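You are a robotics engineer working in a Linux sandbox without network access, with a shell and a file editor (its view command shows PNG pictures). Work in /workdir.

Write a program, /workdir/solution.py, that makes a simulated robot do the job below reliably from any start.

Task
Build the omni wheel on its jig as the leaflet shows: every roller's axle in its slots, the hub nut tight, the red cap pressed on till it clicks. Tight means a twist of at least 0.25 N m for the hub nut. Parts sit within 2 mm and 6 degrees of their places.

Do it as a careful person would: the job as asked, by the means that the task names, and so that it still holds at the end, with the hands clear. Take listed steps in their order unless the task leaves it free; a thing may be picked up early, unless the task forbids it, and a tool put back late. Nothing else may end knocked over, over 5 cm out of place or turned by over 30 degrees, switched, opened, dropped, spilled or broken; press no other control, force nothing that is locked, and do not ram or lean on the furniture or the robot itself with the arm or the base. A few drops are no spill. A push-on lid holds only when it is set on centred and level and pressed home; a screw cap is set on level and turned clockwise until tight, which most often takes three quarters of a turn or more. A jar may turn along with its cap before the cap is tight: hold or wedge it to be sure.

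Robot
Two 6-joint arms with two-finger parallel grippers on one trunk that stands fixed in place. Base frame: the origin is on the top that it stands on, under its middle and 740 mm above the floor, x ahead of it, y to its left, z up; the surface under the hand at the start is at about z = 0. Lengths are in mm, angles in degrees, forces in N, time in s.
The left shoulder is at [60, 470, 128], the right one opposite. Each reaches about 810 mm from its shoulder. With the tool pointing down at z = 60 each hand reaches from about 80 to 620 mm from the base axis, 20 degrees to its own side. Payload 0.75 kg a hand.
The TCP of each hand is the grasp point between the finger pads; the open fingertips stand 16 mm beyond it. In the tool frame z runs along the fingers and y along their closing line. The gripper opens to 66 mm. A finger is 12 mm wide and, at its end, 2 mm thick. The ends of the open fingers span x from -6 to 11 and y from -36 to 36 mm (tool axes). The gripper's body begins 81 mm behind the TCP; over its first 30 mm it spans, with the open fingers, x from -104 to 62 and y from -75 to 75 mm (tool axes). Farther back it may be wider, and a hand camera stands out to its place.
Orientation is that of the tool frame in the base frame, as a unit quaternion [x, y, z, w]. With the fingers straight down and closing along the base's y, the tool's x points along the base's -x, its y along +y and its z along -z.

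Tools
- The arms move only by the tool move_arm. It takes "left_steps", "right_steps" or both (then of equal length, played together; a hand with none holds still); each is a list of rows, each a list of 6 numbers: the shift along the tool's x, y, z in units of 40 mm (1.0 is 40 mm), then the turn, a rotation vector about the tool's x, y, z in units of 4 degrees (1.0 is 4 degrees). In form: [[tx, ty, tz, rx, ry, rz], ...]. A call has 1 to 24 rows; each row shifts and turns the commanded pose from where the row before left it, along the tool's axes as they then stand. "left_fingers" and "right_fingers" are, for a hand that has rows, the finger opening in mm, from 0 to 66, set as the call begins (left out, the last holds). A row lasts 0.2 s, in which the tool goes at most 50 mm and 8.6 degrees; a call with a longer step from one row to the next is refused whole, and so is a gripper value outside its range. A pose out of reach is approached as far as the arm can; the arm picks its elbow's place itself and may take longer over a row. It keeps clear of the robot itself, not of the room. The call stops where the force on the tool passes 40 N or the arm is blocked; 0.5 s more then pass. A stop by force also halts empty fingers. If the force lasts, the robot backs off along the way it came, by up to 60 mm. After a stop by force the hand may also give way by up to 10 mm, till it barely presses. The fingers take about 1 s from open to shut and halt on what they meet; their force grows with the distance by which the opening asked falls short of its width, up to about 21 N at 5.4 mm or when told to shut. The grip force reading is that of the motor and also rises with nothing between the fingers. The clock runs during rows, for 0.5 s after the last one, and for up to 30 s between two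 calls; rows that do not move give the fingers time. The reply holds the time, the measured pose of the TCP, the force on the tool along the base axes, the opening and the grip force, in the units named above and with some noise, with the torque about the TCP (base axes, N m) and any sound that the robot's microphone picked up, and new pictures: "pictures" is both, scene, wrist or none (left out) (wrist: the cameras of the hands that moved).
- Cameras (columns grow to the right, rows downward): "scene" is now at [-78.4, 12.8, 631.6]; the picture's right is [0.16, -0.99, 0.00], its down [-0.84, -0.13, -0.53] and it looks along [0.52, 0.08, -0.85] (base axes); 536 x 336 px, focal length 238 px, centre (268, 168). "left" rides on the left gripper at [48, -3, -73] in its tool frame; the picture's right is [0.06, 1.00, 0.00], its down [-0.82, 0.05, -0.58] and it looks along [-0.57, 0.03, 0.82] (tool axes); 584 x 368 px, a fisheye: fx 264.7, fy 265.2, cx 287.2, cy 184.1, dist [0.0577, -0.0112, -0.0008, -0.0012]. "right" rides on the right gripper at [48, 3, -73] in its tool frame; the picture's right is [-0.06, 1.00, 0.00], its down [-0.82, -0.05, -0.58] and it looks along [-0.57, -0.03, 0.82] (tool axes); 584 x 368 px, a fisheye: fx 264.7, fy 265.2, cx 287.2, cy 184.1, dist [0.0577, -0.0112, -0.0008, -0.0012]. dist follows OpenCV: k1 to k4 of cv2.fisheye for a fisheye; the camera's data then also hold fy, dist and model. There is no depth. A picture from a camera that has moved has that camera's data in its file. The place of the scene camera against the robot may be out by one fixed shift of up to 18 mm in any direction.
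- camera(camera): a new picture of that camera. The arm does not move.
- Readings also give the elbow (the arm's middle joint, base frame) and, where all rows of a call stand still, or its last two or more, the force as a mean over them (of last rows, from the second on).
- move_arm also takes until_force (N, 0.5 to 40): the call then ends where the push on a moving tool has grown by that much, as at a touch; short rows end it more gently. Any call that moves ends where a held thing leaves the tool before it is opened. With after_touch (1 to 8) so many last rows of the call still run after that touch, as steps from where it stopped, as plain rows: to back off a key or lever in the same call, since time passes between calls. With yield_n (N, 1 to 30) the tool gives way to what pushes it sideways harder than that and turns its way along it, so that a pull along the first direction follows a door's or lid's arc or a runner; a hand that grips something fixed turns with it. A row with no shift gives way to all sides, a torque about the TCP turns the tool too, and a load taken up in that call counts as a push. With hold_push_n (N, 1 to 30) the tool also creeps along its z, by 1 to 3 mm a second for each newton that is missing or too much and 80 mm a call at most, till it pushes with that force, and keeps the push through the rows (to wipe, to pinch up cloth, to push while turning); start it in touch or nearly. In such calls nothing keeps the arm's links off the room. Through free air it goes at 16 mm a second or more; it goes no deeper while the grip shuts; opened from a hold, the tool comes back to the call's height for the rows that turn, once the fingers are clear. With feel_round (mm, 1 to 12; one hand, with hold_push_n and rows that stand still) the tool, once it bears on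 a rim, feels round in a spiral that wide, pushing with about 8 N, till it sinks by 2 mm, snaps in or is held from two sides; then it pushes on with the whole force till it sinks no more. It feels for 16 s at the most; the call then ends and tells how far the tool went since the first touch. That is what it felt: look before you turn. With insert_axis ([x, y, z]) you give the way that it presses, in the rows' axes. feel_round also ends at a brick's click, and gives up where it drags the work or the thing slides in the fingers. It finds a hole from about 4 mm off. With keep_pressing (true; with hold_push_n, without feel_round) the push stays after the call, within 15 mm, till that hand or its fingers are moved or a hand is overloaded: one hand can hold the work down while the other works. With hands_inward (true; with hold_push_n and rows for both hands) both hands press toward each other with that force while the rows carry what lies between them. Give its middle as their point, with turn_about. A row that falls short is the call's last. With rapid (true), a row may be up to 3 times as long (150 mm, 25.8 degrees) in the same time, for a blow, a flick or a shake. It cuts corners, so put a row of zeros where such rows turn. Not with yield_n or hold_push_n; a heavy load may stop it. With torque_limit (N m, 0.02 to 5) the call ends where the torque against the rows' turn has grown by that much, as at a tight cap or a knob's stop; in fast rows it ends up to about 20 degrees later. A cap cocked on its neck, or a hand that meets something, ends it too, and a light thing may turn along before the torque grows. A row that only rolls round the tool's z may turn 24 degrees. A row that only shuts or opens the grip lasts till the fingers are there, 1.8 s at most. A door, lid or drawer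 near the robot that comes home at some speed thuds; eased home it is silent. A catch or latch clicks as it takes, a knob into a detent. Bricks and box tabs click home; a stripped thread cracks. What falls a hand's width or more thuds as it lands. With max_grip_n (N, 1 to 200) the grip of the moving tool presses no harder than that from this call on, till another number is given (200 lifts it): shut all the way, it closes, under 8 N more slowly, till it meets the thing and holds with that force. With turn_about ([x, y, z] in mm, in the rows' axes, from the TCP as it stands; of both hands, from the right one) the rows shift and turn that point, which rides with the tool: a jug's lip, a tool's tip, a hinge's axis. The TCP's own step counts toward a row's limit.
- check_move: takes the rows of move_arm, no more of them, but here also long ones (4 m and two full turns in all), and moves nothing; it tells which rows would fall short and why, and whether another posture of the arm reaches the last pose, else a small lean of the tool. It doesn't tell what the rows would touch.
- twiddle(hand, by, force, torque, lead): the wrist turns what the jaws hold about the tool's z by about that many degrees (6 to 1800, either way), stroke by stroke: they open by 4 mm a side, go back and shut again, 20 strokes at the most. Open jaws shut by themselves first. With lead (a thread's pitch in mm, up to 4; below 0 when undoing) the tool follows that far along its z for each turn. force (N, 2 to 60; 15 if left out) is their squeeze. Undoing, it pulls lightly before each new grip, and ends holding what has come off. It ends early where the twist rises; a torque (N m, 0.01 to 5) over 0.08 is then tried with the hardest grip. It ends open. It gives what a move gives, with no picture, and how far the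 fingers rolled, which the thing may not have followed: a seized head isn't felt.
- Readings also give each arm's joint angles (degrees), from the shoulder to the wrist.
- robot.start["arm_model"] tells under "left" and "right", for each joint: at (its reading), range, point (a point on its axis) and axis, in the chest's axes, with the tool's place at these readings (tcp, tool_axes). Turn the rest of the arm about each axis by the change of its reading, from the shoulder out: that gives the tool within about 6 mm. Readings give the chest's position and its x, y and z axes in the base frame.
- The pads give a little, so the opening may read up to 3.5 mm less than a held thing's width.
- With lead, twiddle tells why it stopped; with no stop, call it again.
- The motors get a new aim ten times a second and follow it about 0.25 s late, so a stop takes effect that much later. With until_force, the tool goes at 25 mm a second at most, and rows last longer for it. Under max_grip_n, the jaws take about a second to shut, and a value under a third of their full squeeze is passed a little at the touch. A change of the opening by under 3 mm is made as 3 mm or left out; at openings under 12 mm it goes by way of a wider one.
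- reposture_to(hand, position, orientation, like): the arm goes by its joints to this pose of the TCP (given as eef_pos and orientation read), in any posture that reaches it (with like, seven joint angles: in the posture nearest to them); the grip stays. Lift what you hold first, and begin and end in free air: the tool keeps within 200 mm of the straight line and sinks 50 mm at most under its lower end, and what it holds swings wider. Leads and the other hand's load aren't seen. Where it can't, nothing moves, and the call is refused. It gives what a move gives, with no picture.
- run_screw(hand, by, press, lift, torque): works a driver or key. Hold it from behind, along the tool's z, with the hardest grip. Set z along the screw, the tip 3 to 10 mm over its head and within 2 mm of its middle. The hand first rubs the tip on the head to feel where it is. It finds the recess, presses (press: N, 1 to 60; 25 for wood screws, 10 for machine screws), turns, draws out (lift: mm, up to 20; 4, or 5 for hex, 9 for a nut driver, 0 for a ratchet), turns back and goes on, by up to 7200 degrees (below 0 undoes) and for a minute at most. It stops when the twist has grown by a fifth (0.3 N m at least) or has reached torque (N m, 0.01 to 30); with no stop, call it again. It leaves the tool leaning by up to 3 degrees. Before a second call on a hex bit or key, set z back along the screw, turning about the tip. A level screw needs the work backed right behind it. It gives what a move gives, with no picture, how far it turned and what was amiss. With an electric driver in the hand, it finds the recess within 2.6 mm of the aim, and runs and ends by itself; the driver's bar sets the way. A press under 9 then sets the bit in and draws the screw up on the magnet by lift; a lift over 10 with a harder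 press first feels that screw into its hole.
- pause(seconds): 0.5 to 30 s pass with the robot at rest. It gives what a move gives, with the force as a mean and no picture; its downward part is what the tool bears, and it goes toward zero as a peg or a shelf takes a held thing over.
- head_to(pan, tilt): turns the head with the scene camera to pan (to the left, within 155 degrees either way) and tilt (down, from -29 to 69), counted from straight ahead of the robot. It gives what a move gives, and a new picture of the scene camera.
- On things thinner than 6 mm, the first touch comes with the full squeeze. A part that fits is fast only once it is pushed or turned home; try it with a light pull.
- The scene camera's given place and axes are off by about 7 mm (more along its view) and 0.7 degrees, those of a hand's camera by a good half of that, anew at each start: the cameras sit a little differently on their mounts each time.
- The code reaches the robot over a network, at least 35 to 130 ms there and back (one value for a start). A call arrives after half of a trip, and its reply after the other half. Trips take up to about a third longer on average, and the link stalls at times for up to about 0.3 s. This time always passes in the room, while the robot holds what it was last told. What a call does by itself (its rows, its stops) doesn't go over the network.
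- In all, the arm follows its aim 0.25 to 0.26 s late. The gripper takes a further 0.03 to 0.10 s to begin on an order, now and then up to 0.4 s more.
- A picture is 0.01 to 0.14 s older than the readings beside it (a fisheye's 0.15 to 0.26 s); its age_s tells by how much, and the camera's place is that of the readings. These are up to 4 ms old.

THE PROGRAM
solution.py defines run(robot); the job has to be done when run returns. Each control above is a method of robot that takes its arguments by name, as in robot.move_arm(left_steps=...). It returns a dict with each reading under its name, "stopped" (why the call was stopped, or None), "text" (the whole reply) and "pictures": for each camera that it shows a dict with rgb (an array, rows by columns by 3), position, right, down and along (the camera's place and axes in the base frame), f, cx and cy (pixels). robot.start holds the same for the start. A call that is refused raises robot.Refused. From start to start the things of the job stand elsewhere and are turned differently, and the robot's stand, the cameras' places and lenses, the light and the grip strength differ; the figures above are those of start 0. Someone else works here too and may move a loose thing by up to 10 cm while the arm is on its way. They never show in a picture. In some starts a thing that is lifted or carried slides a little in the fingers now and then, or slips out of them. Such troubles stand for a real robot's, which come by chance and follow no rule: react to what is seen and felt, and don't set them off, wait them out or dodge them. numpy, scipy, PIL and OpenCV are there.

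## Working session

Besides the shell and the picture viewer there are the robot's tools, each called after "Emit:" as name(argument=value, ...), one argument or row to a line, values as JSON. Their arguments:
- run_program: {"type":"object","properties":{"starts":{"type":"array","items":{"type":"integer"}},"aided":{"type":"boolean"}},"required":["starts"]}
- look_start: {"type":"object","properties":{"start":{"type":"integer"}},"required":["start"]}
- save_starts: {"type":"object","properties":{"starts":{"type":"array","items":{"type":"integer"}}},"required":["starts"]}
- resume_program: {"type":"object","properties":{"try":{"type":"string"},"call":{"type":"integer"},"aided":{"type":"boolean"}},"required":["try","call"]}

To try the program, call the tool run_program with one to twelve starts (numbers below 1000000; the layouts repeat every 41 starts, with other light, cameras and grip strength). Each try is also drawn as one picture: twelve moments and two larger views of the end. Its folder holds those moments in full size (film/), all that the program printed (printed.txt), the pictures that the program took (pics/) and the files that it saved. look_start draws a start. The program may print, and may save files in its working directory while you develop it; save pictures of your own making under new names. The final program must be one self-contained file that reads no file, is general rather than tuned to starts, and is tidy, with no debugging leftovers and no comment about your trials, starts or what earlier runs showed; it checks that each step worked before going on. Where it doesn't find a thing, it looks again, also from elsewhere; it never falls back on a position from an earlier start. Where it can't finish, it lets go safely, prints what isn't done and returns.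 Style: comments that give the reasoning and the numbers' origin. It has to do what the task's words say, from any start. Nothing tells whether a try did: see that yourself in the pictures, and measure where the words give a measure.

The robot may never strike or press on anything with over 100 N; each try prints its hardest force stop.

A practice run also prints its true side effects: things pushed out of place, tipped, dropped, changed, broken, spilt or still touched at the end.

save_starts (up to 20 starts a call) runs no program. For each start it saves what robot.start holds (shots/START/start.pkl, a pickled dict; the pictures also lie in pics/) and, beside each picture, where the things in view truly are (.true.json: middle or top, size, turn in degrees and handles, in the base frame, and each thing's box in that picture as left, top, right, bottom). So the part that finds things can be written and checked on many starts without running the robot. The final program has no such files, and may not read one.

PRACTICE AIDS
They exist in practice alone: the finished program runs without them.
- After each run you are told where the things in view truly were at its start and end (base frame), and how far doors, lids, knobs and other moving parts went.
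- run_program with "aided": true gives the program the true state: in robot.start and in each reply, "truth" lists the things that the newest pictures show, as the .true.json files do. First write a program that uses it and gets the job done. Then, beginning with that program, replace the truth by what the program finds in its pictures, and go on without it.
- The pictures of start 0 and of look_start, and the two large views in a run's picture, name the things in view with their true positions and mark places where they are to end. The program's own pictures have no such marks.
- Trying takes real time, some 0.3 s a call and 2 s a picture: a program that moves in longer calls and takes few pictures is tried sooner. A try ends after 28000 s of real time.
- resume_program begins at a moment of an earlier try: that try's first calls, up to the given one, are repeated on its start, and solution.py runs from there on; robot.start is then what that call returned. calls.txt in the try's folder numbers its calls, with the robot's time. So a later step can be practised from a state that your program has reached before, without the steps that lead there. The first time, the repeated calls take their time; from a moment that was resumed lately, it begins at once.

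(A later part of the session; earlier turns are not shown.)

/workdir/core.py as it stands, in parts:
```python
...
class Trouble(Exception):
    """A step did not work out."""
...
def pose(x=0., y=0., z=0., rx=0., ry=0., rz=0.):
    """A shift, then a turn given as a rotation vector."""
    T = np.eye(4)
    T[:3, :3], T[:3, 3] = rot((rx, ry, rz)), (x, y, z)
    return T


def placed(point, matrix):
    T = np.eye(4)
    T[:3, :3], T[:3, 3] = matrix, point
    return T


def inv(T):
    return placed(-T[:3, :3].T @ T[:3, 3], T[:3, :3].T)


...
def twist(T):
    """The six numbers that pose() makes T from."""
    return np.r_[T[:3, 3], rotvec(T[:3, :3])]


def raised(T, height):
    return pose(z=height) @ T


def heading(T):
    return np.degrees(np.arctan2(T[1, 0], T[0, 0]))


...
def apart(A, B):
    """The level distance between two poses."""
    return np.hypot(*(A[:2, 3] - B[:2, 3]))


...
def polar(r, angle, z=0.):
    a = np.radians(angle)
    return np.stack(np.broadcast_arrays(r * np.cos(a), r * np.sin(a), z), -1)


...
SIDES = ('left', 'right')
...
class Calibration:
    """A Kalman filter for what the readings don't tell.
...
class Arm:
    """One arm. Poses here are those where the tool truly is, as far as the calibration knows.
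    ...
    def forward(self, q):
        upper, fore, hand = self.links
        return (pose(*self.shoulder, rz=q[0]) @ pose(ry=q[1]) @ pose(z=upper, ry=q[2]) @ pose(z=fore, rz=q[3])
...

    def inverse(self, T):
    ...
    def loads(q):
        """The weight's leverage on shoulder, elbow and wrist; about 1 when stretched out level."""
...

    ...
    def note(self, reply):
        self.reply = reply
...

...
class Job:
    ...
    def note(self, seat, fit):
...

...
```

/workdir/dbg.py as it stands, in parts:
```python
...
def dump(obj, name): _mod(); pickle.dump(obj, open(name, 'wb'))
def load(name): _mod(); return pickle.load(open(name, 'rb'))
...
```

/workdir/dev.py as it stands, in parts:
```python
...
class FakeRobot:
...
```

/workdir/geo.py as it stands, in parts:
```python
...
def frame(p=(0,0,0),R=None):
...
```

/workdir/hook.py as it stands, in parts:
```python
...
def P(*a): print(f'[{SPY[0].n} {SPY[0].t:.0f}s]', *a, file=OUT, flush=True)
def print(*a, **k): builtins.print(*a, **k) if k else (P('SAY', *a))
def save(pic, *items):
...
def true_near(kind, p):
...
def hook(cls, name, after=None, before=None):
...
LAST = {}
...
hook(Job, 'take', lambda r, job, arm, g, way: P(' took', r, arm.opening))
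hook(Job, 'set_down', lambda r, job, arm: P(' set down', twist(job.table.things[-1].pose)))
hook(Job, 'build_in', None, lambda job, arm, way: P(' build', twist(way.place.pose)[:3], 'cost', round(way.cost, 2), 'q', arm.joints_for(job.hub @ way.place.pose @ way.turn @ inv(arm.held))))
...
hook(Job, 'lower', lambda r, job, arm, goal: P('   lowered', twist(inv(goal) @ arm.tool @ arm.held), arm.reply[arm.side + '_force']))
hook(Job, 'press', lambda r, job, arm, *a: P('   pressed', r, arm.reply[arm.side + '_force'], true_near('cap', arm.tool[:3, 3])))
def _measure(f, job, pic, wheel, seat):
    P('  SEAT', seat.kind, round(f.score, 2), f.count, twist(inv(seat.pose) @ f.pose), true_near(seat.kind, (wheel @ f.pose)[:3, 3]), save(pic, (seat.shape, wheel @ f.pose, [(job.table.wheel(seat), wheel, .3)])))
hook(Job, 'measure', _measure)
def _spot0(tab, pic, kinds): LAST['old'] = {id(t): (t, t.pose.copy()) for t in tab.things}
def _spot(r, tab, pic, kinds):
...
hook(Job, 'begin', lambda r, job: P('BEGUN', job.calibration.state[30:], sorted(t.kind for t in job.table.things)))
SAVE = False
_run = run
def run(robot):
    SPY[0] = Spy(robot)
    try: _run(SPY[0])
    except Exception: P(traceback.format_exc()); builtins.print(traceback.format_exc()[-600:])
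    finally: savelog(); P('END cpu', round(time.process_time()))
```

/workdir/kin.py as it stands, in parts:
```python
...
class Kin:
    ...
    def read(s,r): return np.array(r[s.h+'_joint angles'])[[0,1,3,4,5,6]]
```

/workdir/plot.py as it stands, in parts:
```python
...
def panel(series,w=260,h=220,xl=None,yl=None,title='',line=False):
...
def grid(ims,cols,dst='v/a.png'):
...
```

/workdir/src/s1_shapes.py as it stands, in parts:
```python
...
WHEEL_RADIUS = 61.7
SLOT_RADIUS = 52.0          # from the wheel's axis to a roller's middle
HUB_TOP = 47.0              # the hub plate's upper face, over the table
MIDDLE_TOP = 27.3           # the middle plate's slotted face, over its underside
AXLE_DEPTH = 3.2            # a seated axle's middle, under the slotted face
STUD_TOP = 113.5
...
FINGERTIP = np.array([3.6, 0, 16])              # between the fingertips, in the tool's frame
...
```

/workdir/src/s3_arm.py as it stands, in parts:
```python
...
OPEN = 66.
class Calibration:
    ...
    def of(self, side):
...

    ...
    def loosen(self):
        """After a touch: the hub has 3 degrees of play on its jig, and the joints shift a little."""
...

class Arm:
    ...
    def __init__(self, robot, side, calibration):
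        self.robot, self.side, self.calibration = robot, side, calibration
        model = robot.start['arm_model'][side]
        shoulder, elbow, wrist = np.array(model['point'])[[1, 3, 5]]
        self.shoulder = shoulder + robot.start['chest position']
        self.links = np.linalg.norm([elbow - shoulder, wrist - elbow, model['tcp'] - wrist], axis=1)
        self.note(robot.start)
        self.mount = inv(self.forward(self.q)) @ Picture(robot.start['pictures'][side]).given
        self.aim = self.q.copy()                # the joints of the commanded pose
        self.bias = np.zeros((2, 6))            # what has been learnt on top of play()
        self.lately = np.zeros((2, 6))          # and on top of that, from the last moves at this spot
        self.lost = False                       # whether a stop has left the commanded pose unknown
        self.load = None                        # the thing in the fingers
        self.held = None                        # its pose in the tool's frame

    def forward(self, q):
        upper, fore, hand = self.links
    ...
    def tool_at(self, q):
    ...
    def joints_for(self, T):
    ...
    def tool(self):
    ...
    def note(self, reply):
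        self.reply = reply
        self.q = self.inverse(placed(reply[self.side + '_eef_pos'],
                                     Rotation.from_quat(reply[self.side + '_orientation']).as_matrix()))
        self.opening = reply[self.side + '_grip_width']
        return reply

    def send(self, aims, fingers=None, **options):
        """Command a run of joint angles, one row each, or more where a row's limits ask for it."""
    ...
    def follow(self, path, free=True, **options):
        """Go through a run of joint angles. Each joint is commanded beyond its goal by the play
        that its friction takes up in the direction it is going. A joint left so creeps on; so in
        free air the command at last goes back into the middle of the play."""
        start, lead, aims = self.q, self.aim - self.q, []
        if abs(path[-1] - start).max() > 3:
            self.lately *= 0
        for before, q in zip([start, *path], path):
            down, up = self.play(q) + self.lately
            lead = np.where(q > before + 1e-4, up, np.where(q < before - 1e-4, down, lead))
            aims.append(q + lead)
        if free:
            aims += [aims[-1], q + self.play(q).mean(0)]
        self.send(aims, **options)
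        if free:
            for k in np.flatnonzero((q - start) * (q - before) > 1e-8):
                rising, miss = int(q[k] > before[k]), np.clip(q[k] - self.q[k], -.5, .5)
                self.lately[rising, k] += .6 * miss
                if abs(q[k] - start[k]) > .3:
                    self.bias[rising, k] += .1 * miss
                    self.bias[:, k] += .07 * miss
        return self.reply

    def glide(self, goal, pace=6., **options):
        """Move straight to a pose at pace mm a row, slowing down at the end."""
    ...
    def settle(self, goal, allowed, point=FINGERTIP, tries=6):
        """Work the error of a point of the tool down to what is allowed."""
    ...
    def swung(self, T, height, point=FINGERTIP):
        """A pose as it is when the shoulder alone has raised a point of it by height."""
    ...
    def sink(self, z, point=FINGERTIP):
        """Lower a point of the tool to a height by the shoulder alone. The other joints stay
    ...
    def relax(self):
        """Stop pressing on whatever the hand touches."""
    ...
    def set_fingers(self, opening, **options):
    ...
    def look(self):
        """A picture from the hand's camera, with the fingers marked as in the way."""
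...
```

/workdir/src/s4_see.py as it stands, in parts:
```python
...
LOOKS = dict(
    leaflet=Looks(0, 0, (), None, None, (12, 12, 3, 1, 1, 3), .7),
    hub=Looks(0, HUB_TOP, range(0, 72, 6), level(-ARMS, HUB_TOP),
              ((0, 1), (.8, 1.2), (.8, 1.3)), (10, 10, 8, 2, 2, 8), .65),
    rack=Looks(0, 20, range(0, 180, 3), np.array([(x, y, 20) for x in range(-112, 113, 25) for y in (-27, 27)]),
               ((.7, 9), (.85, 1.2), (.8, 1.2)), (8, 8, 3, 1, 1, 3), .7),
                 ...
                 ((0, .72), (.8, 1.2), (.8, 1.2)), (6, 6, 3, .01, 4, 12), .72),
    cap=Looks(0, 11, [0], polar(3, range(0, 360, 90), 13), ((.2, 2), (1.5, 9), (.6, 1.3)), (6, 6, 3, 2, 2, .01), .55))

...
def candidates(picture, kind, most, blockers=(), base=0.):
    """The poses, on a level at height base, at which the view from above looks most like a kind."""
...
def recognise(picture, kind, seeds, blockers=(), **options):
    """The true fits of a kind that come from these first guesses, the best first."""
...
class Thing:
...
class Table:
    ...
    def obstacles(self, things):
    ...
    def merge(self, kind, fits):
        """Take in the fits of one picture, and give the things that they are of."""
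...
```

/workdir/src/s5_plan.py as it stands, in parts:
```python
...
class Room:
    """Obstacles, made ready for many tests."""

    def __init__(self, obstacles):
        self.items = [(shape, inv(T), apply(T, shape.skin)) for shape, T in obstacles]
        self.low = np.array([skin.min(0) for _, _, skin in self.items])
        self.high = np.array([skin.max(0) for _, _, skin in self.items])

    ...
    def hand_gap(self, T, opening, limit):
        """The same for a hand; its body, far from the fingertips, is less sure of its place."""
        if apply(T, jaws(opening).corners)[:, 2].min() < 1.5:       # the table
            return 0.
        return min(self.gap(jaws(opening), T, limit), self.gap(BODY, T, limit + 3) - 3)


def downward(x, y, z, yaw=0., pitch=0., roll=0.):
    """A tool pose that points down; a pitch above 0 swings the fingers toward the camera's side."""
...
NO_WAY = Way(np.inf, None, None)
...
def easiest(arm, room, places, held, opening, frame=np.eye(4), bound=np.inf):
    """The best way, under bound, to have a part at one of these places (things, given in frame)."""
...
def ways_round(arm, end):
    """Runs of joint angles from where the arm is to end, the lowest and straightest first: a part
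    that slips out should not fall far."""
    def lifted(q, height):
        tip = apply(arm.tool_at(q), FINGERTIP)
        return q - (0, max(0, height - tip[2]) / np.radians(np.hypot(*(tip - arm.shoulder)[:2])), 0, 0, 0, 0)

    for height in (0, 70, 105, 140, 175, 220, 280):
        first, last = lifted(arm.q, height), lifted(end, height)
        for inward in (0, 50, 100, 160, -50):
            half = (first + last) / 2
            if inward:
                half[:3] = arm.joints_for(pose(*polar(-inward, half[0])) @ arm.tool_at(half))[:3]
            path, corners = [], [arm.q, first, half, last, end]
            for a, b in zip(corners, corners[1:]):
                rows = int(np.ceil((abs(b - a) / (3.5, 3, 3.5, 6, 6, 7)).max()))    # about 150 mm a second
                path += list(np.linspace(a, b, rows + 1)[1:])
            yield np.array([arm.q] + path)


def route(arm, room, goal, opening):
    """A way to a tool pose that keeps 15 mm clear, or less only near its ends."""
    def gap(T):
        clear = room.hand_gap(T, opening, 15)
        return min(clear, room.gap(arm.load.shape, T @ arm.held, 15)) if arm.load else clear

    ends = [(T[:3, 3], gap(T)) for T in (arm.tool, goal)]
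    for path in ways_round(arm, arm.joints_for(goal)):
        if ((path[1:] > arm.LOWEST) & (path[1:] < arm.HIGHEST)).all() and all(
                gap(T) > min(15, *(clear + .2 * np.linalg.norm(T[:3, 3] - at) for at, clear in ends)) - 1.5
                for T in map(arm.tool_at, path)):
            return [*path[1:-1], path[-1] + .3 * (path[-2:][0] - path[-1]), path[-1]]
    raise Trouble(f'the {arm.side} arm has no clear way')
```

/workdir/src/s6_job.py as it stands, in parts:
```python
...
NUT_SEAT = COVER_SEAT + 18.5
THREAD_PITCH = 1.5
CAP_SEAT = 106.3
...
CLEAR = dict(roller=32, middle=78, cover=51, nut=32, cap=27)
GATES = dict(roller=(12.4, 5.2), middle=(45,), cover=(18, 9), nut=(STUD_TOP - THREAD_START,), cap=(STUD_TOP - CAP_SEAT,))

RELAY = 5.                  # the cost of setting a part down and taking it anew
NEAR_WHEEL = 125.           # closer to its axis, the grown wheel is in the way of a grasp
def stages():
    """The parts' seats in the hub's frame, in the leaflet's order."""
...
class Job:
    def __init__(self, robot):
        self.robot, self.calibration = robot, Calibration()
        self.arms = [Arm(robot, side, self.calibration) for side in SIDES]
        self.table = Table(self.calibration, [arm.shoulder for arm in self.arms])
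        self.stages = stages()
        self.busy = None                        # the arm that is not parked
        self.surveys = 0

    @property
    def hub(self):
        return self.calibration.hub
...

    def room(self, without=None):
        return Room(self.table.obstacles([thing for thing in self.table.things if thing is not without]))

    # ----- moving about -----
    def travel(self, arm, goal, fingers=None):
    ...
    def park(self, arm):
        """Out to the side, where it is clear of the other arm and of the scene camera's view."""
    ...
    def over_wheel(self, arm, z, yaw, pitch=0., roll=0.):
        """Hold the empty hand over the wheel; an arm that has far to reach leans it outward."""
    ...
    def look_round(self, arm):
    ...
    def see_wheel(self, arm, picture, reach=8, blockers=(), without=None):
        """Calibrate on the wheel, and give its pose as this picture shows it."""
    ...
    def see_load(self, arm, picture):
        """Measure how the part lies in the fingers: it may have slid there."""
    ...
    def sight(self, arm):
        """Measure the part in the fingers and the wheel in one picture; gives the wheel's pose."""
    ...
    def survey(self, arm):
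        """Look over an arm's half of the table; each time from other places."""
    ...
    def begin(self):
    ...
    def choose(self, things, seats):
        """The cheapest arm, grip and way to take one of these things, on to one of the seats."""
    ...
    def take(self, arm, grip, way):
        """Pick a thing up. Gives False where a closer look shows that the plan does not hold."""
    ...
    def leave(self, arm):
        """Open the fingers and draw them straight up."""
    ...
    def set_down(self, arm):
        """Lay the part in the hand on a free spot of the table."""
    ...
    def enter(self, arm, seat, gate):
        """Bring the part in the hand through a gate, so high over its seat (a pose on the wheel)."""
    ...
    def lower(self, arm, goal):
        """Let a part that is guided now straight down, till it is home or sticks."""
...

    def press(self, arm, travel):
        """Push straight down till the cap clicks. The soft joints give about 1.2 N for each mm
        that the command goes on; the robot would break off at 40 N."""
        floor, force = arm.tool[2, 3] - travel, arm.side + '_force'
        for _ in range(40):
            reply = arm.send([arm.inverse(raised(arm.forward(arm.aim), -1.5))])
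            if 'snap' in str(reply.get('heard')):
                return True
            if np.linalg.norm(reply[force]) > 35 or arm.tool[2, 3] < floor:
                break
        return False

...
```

```bash
cd /workdir && cat > lg.py <<'E'
def moves(run_):
    L=pickle.load(open(f'runs/{run_}/log.pkl','rb')); n=int(run_.split('start')[1])%41
    R=FakeRobot(n); R.start.update(L[0][2]); out=[]
    for side in SIDES:
        arm=Arm(R,side,Calibration()); aim=arm.forward(arm.q); synced=False
        for i,(name,k,r) in enumerate(L):
            if name=='reposture_to' and k['hand']==side: aim=placed(k['position'],Rotation.from_quat(k['orientation']).as_matrix()); synced=True
            aims=[]; a0=arm.inverse(aim)
            for row in k.get(side+'_steps') or []: aim=aim@pose(*np.array(row)*(40,40,40,4,4,4)); aims.append(arm.inverse(aim))
            if side+'_eef_pos' in r:
                q0=arm.q; arm.note(r)
                if r['stopped']: synced=False
                if aims and synced: out.append(dict(run=run_,side=side,i=i,q0=q0,q=arm.q,a0=a0,aims=np.array(aims),F=np.array(r[side+'_force']),open=arm.opening,t=r['t']))
    return out
E
cat > g10.py <<'E'
exec(open('dev.py').read()); exec(open('lg.py').read())
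from plot import panel
ims=[]
for j in (1,2,4):
  for run_ in sys.argv[1:]:
    M=moves(run_)
    for side in SIDES:
        S=[[[],[]],[[],[]],[[],[]]]
        for m in M:
            A=m['aims']
            if m['side']!=side or len(A)<3 or abs(A[-2]-A[-3]).max()>1e-3: continue
            dq=(m['q']-m['q0'])[j]; dirn=A[-2,j]-A[-1,j]
            if abs(dq)<.06: continue
            x=m['q'][2] if j==2 else Arm.loads(m['q'])[{1:0,4:2}[j]]
            prev=A[-4,j] if len(A)>3 else m['a0'][j]
            if abs(A[-3,j]-prev)<1e-3 and len(A)==3: k=2; y=A[-1,j]-m['q'][j]
            elif dirn*dq>0: k=int(dq>0); y=A[-2,j]-m['q'][j]
            else: continue
            S[k][0].append(x); S[k][1].append(y)
        ims.append(panel([s if s[0] else [[0],[0]] for s in S],400,260,xl={1:(.3,1),2:(30,130),4:(-.5,.7)}[j],yl={1:(-4,1),2:(-2.5,1),4:(-1,1)}[j],title=f'{run_} {side} q{j+1}'))
grid(ims,2*len(sys.argv[1:]))
E
rm -f v/a.png; python3 g10.py 021_start0 021_start1
```

```text
(no output)
```

View /workdir/v/a.png

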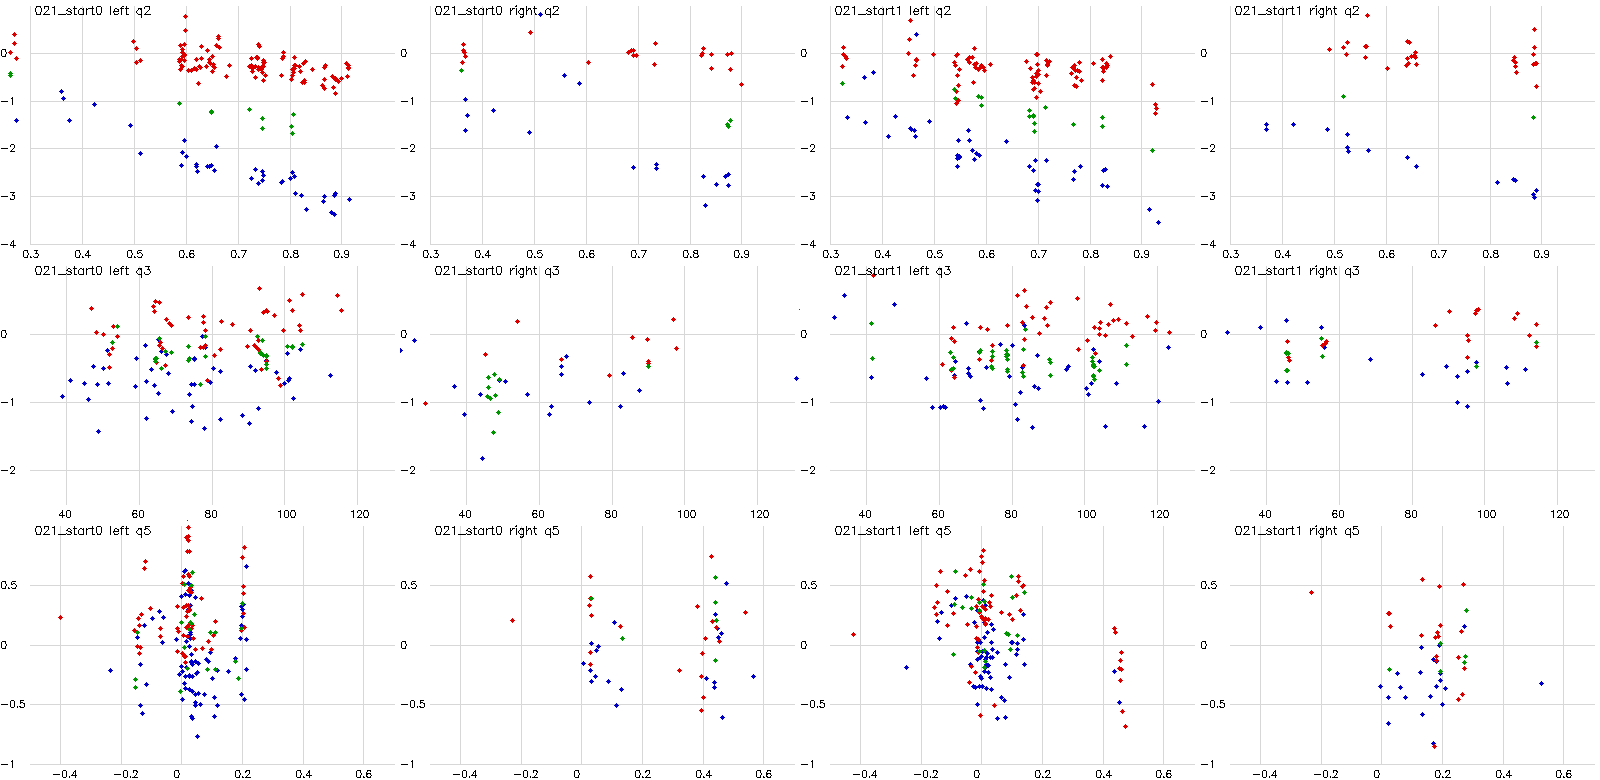

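```bash
cd /workdir && python3 - <<'E'
p='src/s3_arm.py'; s=open(p).read()
s=s.replace('''            for k in np.flatnonzero((q - start) * (q - before) > 1e-8):
                rising, miss = int(q[k] > before[k]), np.clip(q[k] - self.q[k], -.5, .5)
                self.lately[rising, k] += .6 * miss
                if abs(q[k] - start[k]) > .3:
                    self.bias[rising, k] += .1 * miss
                    self.bias[:, k] += .07 * miss
''','''            for k, miss in enumerate(np.clip(q - self.q, -.5, .5)):
                rising = int(q[k] > before[k])
                if (q[k] - start[k]) * (q[k] - before[k]) > 1e-8:
                    self.lately[rising, k] += .6 * miss
                    if abs(q[k] - start[k]) > .3:
                        self.bias[rising, k] += .1 * miss
                        self.bias[:, k] += .07 * miss
                elif q[k] == start[k] and abs(miss) > .1:       # it slid by itself: its play lies elsewhere
                    self.bias[:, k] += .4 * miss
''')
s=s.replace("""        self.load = None                        # the thing in the fingers
        self.held = None                        # its pose in the tool's frame
""","""        self.load = None                        # the thing in the fingers
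        self.held = None                        # its pose in the tool's frame
        self.grip = None                        # and how it was taken
""")
s=s.replace("        self.note(robot.start)\n","        self.clicked = False                    # whether a click has been heard\n        self.note(robot.start)\n")
s=s.replace("""        self.opening = reply[self.side + '_grip_width']
""","""        self.opening = reply[self.side + '_grip_width']
        self.clicked |= any(sound in str(reply.get('heard')) for sound in ('snap', 'click'))
""")
open(p,'w').write(s)

p='src/s1_shapes.py'; s=open(p).read()
s=s.replace("SLOT_RADIUS = 52.0 ","SLOT_RADIUS = 51.4 ").replace("AXLE_DEPTH = 3.2 ","AXLE_DEPTH = 2.2 ")
open(p,'w').write(s)
p='src/s4_see.py'; s=open(p).read()
s=s.replace("((.2, 2), (1.5, 9), (.6, 1.3))","((.3, 2), (1.6, 9), (.72, 1.3))")
open(p,'w').write(s)

p='src/s5_plan.py'; s=open(p).read()
s=s.replace('''    def __init__(self, obstacles):
''','''    def __init__(self, obstacles, floor):
        self.floor = floor                      # the height of the surface under the hand
''')
s=s.replace("[:, 2].min() < 1.5:       # the table","[:, 2].min() < self.floor + 1.5:")
a=s.index("    for height in (0, 70, 105"); b=s.index("def route(")
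s=s[:a]+'''    detours = [(0, .5, .5)] + [(inward, share, roll) for inward in (50, -50, 100, -100, 160)
                               for share, roll in ((.5, .5), (.2, 0), (.8, 1))] + [(0, .5, 0), (0, .5, 1)]
    for height in (0, 70, 105, 140, 175, 220, 280):
        first, last = lifted(arm.q, height), lifted(end, height)
        for inward, share, roll in detours:
            via = first + (last - first) * ([share] * 5 + [roll])
            via = arm.joints_for(pose(*polar(-inward, via[0])) @ arm.tool_at(via))
            path, corners = [arm.q], [arm.q, first, via, last, end]
            for a, b in zip(corners, corners[1:]):
                rows = int(np.ceil((abs(b - a) / (3.5, 3, 3.5, 6, 6, 7)).max()))    # about 150 mm a second
                path += list(np.linspace(a, b, rows + 1)[1:])
            if (via > arm.LOWEST).all() and (via < arm.HIGHEST).all():
                yield path


'''+s[b:]
a=s.index("def route(")
s=s[:a]+'''def route(arm, room, goal, opening):
    """A way to a tool pose that keeps 15 mm clear, or 7 if it must, and less only near its ends."""
    def gap(T):
        clear = room.hand_gap(T, opening, 15)
        return min(clear, room.gap(arm.load.shape, T @ arm.held, 15)) if arm.load else clear

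    ends = [(T[:3, 3], gap(T)) for T in (arm.tool, goal)]
    for margin in (15, 7):
        for path in ways_round(arm, arm.joints_for(goal)):
            if all(gap(T) > min(margin, *(clear + np.linalg.norm(T[:3, 3] - at) * margin / 80 for at, clear in ends)) - 1.5
                   for T in map(arm.tool_at, path[::-3] + path)):
                return [*path[1:-1], path[-1] + .3 * (path[-2] - path[-1]), path[-1]]
    raise Trouble(f'the {arm.side} arm has no clear way')


'''
open(p,'w').write(s)

p='src/s6_job.py'; s=open(p).read()
s=s.replace("GATES = dict(roller=(12.4, 5.2), middle=(45,), cover=(18, 9),","GATES = dict(roller=(11.4, 4.5), middle=(45,), cover=(9,),")
s=s.replace('''    def room(self, without=None):
        return Room(self.table.obstacles([thing for thing in self.table.things if thing is not without]))
''','''    def room(self, target=None):
        """All that is in a hand's way; a thing that is to be taken shows best where the table is."""
        floor = target.pose[2, 3] - LOOKS[target.kind].rest if target else 0.
        return Room(self.table.obstacles([thing for thing in self.table.things if thing is not target]), floor)
''')
s=s.replace('''        self.surveys = 0
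''','''        self.surveys = 0
        self.inspected = False                  # whether all rollers were seen in their slots since the last change
        self.tight = False
''')
a=s.index("    def press(self, arm, travel):")
s=s[:a]+'''    def press(self, arm, depth):
        """Push straight down till the cap clicks, or the hand has sunk by depth. The soft joints give
        about 1.2 N for each mm that the command goes on; the robot would break off at 40 N."""
        floor = arm.tool[2, 3] - depth
        for _ in range(45):
            if arm.clicked or np.linalg.norm(arm.reply[arm.side + '_force']) > 35 or arm.tool[2, 3] < floor:
                break
            arm.send([arm.inverse(raised(arm.forward(arm.aim), -1.5))])

    def press_on_top(self, arm):
        """Where the cap slid in the grip before it clicked: press on it with the shut fingertips."""
        top = self.hub @ pose(z=CAP_SEAT + 15.5)
        goal = pose(*top[:3, 3], rz=heading(arm.tool @ pose(ry=180))) @ pose(ry=180) @ pose(*-FINGERTIP)
        arm.glide(arm.swung(goal, 6), 5, fingers=0)
        arm.settle(arm.swung(goal, 6), (.7, .7, 2, 1, 1, 30))
        arm.sink(top[2, 3])
        self.press(arm, 6)
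        arm.relax()
        arm.glide(raised(arm.tool, 25), 5)
        arm.set_fingers(OPEN)

    def build_in(self, arm, way):
        """Put the part in the hand into its seat, and look whether it is there."""
        thing, seat = arm.load, way.place.pose @ way.turn
        self.travel(arm, raised(self.hub @ seat, CLEAR[thing.kind]) @ inv(arm.held))
        self.sight(arm)
        arm.clicked = self.inspected = False
        for gate in GATES[thing.kind]:
            wheel = self.enter(arm, seat, gate)
        if thing.kind == 'cap':
            self.press(arm, 8)
        else:
            self.lower(arm, wheel @ seat)
        self.leave(arm)
        self.calibration.loosen()
        self.table.built.append(way.place)
        fit = self.measure(arm, [way.place])[0]
        if not seated(fit, way.place):
            self.inspect(arm, [way.place])

    # ----- checking -----

    def measure(self, arm, seats):
        """Take a picture, and fit the part at each of these seats, in the wheel's frame."""
        picture, seat = arm.look(), seats[0]
        wheel = self.see_wheel(arm, picture, blockers=[(seat.shape, self.hub @ seat.pose, 1.5)], without=seat)
        wheel, fits = self.hub if wheel is None else wheel, []
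        for seat in seats:
            blockers = [(self.table.wheel(seat), wheel, .3)]
            doubt = np.where(np.array(LOOKS[seat.kind].doubt) < 1, .01, (2, 2, 3, 3, 4, 4))

            def best(shifts):
                return max((picture.fit(seat.shape, wheel @ seat.pose @ pose(0, *shift), doubt, (3, 2, 1.5, 1, .8), blockers)
                            for shift in shifts), key=lambda fit: fit.score)

            fit = best([(0, 0), (0, 3), (0, 6)])
            if fit.score < .7:                  # a roller may lie beside its slots, another part stick high up
                shifts = ([(y, 6) for y in (-10, -5, 5, 10)] if seat.kind == 'roller'
                          else [(0, z) for z in range(-4, CLEAR[seat.kind] - 20, 4)])
                fit = max(fit, best(shifts), key=lambda fit: fit.score)
            fit.pose = inv(wheel) @ fit.pose
            fits.append(fit)
        return fits

    def inspect(self, arm, seats):
        """Look at parts from up to four sides. One that no view shows in its seat is loose again."""
        views = {seat: [] for seat in seats}
        for yaw in (70, -70, 0, 150):
            self.over_wheel(arm, seats[0].pose[2, 3] + 110, yaw)
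            for seat, fit in zip(list(views), self.measure(arm, list(views))):
                views[seat].append(fit)
                if seated(fit, seat) and fit.score > max(fit.score for fit in views[seat]) - .1:
                    del views[seat]
            if not views:
                return
        for seat, fits in views.items():
            self.table.built.remove(seat)
            fit = max(fits, key=lambda fit: fit.score * (fit.count > 50))
            if fit.score > .7:
                self.table.things.append(Thing(seat.kind, self.hub @ fit.pose))
        raise Trouble(f'a {seats[0].kind} is not in its seat')

    def search_wheel(self, arm, kind):
        """Look for a lost part on top of the wheel."""
        top = max([HUB_TOP] + [part.pose[2, 3] + LOOKS[part.kind].plane for part in self.table.built
                               if part.kind in ('middle', 'cover')])
        for yaw in (0, 80, -80):
            self.over_wheel(arm, top + 135, yaw)
            picture, blockers = self.look_round(arm), [(self.table.wheel(), self.hub, -1)]
            seeds = [T for base in range(int(top) - 24, int(top) + 25, 12) for T in candidates(picture, kind, 6, blockers, base)]
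            fits = [fit for fit in recognise(picture, kind, seeds, blockers)
                    if fit.score > .8 and apart(fit.pose, self.hub) < 75 and all(
                        np.linalg.norm((fit.pose - self.hub @ part.pose)[:3, 3]) > 15
                        for part in self.table.built if part.kind == kind)]
            if self.table.merge(kind, fits[:1]):
                return

    # ----- the nut -----

    def tighten(self, seat):
        """Turn the nut down, stroke by stroke with the wrist's roll."""
        arm, tip = self.near_arm, np.array([0, 0, FINGERTIP[2]])

        def grasp():
            x, y, z = (self.hub @ seat.pose)[:3, 3]
            return downward(x, y, z + 3.5 + tip[2], heading(arm.tool @ pose(ry=180)))

        self.over_wheel(arm, seat.pose[2, 3] + 60, 0)
        arm.glide(raised(grasp(), 15), 8, fingers=52)
        arm.glide(grasp(), 4)
        for _ in range(12):                     # six turns take seven strokes
            arm.roll(-160 - arm.q[5])
            fit = self.measure(arm, [seat])[0]
            if fit.score < .55 or apart(fit.pose, seat.pose) > 2.5:
                arm.glide(raised(arm.tool, 40), 5)
                return self.inspect(arm, [seat])
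            seat.pose = pose(z=fit.pose[2, 3])
            arm.settle(grasp(), (.5, .5, 1.2, .6, .6, 30), tip)
            arm.set_fingers(0)
            # The nut's height is sure to about 1 mm; till there it runs freely. From its seat on the
            # twist grows by 0.04 N m a degree. The reading includes up to 0.08 N m of the wrist's
            # own friction, and the fingers slip at about 0.45.
            free = (seat.pose[2, 3] - NUT_SEAT - 1.4) / THREAD_PITCH * 360
            twists = [arm.roll(np.clip(free, 0, 160 - arm.q[5]))]
            while arm.q[5] < 157 and twists[-1] < .42 and not (len(twists) > 6 and min(twists[-6:]) > .34):
                twists.append(arm.roll(8 if twists[-1] < .13 else 2.5))
            arm.set_fingers(52)                 # while it still twists: the wrist's spring would undo the nut
            self.calibration.loosen()
            if twists[-1] > .34 and seat.pose[2, 3] < NUT_SEAT + 2.5:
                self.tight = True
                arm.glide(raised(arm.tool, 40), 5)
                return
        raise Trouble('the nut does not get tight')

    # ----- the order of things -----

    def fetch(self, things, seats):
        """Take one of the things and build it in, or else lay it where that is easier."""
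        arm, grip, way = self.choose(things, seats)
        way.place.failures += 1                 # till it is shown otherwise
        if self.take(arm, grip, way):
            arm.load.failures -= 1
            way = easiest(arm, self.room(), seats, arm.held, grip.after, self.hub, RELAY + 2)
            if way is NO_WAY:
                self.set_down(arm)
            else:
                self.build_in(arm, way)

    def search(self, kind):
        """Look for a missing part: over the table, nearer arm first, and on the wheel."""
        for arm in sorted(self.arms, key=lambda arm: arm is not self.busy):
            if not self.table.of(kind):
                self.survey(arm)
        self.surveys += 1
        if not self.table.of(kind):
            self.search_wheel(self.near_arm, kind)

    def recover(self):
        """After trouble: get the hand clear, and lay down what it holds."""
        arm, self.inspected = self.busy, False
        if arm is None:
            return
        if arm.load and arm.opening < arm.grip.width - 6:
            arm.load = None
        arm.relax()
        if not arm.load:
            arm.set_fingers(max(arm.opening, arm.grip.after if arm.grip else OPEN))
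        arm.glide(raised(arm.tool, np.clip(170 - arm.tool[2, 3], 0, 60)), 6)
        if arm.load:
            arm.load.failures += 1
            self.see_load(arm, arm.look())
            self.set_down(arm)
        else:
            self.look_round(arm)

    def step(self):
        """Do the next thing that the wheel needs. Gives False when there is none."""
        built = self.table.built
        done = [all(seat in built for seat in seats) for _, seats in self.stages] + [False]
        now = done.index(False)
        below = self.stages[now - 1][1]
        free = [seat for _, seats in self.stages[now:now + 1] for seat in seats if seat not in built]
        kind = free[0].kind if free else None
        # Parts for later must not lie where the wheel grows, nor anything on the wheel when a plate comes.
        in_the_way = [thing for thing in self.table.of(*self.loose) if apart(thing.pose, self.hub) < NEAR_WHEEL
                      and not thing.kind == kind == 'roller' and (thing.kind != kind or thing.pose[2, 3] > 30)]
        if in_the_way:
            self.fetch(in_the_way[:1], [])
        elif kind in ('middle', 'cover') and not self.inspected:
            plates = self.table.of(kind) or [Thing(kind, self.hub)]
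            self.inspect(min(self.arms, key=lambda arm: np.linalg.norm(arm.shoulder - plates[0].pose[:3, 3])), below)
            self.inspected = True
        elif kind == 'cap' and not self.tight:
            self.tighten(below[0])
        elif kind and self.table.of(kind):
            self.fetch(self.table.of(kind), free)
        elif kind:
            self.search(kind)
        elif not any(arm.clicked for arm in self.arms):
            self.over_wheel(self.near_arm, CAP_SEAT + 60, 0)
            self.measure(self.near_arm, below)
            self.press_on_top(self.near_arm)
            self.inspect(self.near_arm, below)
        else:
            return False
        return True

    def work(self):
        self.begin()
        self.go_on()

    def go_on(self):
        troubled, troubles = False, 0
        for _ in range(70):
            try:
                if troubled:
                    self.recover()
                    troubled = False
                if not self.step():
                    break
            except Trouble as trouble:
                print(trouble)
                troubled, troubles = True, troubles + 1
                if troubles > 8:
                    break
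        if self.busy:
            self.park(self.busy)


def seated(fit, seat):
    """Whether a fit shows a part in its seat. A roller that has missed its slots is 5 mm higher,
    and one with one end out is 2.5 mm higher and tilted by 6 degrees."""
    x, y, z, *turn = twist(inv(seat.pose) @ fit.pose)
    low, high = (-4, 3) if seat.kind == 'nut' else (-2.5, 2.2)
    return fit.score > .6 and fit.count > 50 and np.hypot(x, y) < 2.5 and low < z < high and np.linalg.norm(turn) < 5


def run(robot):
    Job(robot).work()
'''
open(p,'w').write(s)

p='hook.py'; s=open(p).read()
a=s.index("def _measure("); b=s.index("def _spot0")
s=s[:a]+'''def _look(r, arm): LAST['pic'] = r
hook(Arm, 'look', _look)
def _measure(fits, job, arm, seats):
    for seat, f in zip(seats, fits): P('  SEAT', seat.kind, seated(f, seat), round(f.score, 2), f.count, twist(inv(seat.pose) @ f.pose), true_near(seat.kind, (job.hub @ f.pose)[:3, 3]))
    if SAVE or not all(seated(f, s) for s, f in zip(seats, fits)): P('    ', save(LAST['pic'], *[(s.shape, job.hub @ f.pose, [(job.table.wheel(s), job.hub, .3)]) for s, f in zip(seats, fits)]))
hook(Job, 'measure', _measure)
def _roll(r, arm, angle): LAST.setdefault('tw', []).append(round(r, 2))
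hook(Arm, 'roll', _roll)
def _fingers(r, arm, op):
    if LAST.get('tw') and op > 0: P('   twists', len(LAST['tw']), LAST['tw'][:3], LAST['tw'][-9:], 'q6', round(arm.q[5])); LAST['tw'] = []
hook(Arm, 'set_fingers', _fingers)
def _thing(kind, T, failures): t = Thing(kind, T); t.failures = failures; return t
Thing.__reduce__ = lambda t: (_thing, (t.kind, t.pose, t.failures))
def _step(job):
    for a in job.arms: a.reply = {k: v for k, v in a.reply.items() if k != 'pictures'}
    dump(job, f'job{SPY[0].n}.pkl')
hook(Job, 'step', None, _step); hook(Job, 'recover', None, _step)
'''+s[b:]
s=s.replace("hook(Job, 'set_down'","hook(Job, 'tighten', None, lambda *a: P('TIGHTEN')); hook(Job, 'search', None, lambda j, k: P('SEARCH', k)); hook(Job, 'inspect', None, lambda j, a, s: P('INSPECT', s[0].kind, len(s)))\nhook(Job, 'set_down'")
s=s.replace("P('   pressed', r,","P('   pressed', arm.clicked,")
s=s.replace("    try: _run(SPY[0])","    try:\n        if RESUME:\n            job = load(RESUME); job.robot = SPY[0]; SPY[0].n = int(RESUME.split('job')[-1][:-4])\n            for a in job.arms: a.robot = SPY[0]\n            job.go_on()\n        else: _run(SPY[0])")
s=s.replace("SAVE = False","SAVE = False\nRESUME = None")
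open(p,'w').write(s)
E
./build.sh dbg.py hook.py; python3 g8.py
```

```text
3 [251. -53.] early nut 0.3 rR0:1.2/0.5 rR0:0.0/0.5 rL0:0.0/0.5 rR0:0.5/0.7 rR0:0.6/0.7 mL6:0.5/0.5 rL0:0.5/0.4 rR0:1.0/0.4 rR2:0.7/1.0 rL5:0.9/0.9 rR12:1.9/inf cR2:0.0/0.0 cL0:0.0/inf 5
7 [305.  -2.] rR0:0.2/0.5 rR6:1.0/0.9 rL0:0.0/0.5 rL0:0.1/0.7 rL2:0.6/0.9 mL1:0.1/0.2 rL0:0.1/0.4 rL0:0.1/0.4 rL0:0.2/0.5 rR0:0.0/0.4 rR7:3.1/0.9 cR2:0.0/0.1 nR0:0.0/0.5 cR0:0.3/inf 4
8 [301.  50.] early nut 0.2 early cap 0.1 rL0:0.0/0.5 rL0:0.4/0.6 rL2:0.8/0.9 rL0:0.1/0.7 rR0:0.1/0.5 mL2:0.0/0.0 rL0:1.2/0.4 rL1:0.7/1.4 rL2:1.4/1.0 rL2:2.2/1.1 rR7:1.1/0.9 cR7:0.5/0.8 4
13 [309.  -0.] rL0:0.6/0.5 rR2:0.9/0.7 rR0:0.1/0.6 rL0:0.0/0.6 rL2:0.6/1.0 mL0:0.0/0.2 rL0:0.2/0.4 rL0:0.2/0.5 rR0:0.1/0.4 rR0:0.2/0.5 rR5:0.7/0.4 cR2:0.0/0.3 nR0:0.1/0.7 cL0:0.5/inf 4
15 [307. -56.] rR0:0.0/0.5 rR0:0.0/0.6 rR0:0.0/0.6 rR0:0.2/0.7 rL0:0.2/0.5 mL8:0.5/1.0 rL0:0.4/0.4 rR0:0.4/0.4 rR0:0.6/0.5 rL2:2.1/1.0 rR12:2.6/inf cR2:0.0/0.0 nR0:0.0/0.0 cL0:0.0/inf 4
18 [294.  98.] early cap 1.7 rL0:0.1/0.5 rL0:0.0/0.5 rL0:0.1/0.6 rL0:0.3/0.6 rL0:0.3/0.7 mL2:0.0/0.0 rL0:0.5/0.4 rL2:1.3/1.0 rR4:1.1/1.9 rR4:1.2/2.0 no roller can be reached cR13:1.1/1.2 nR4:1.0/1.5 5
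25 [255. -48.] rR0:0.5/0.5 rR0:0.1/0.5 rR0:0.1/0.6 rL0:0.1/0.5 rR0:0.3/0.7 mL6:0.5/0.5 rL0:0.1/0.4 rL0:0.2/0.7 rR0:0.5/0.4 rR0:0.9/0.4 rR4:2.6/2.1 cR0:0.0/0.0 nR0:0.0/0.0 cL0:0.0/inf 5
32 [302.   4.] early cap 1.5 rR0:0.3/0.5 rL5:1.5/0.5 rL0:0.0/0.6 rR0:0.0/0.6 rR2:0.5/0.9 mL2:0.0/0.1 rL0:0.2/0.4 rL0:0.2/0.5 rR0:0.2/0.4 rR2:0.5/1.0 rL2:0.6/1.0 cR1:0.0/0.2 nR0:0.0/0.6 4
33 [299. 102.] early cap 0.8 rL0:0.4/0.5 rL0:0.2/0.6 rL0:0.2/0.6 rL0:0.2/0.6 rL2:0.6/0.9 mL1:0.0/0.0 rR0:0.0/1.1 rL0:1.6/0.4 rL0:2.0/0.5 rL1:1.2/1.5 rR4:1.1/2.0 cR13:1.0/1.3 nR4:1.0/1.7 4
```

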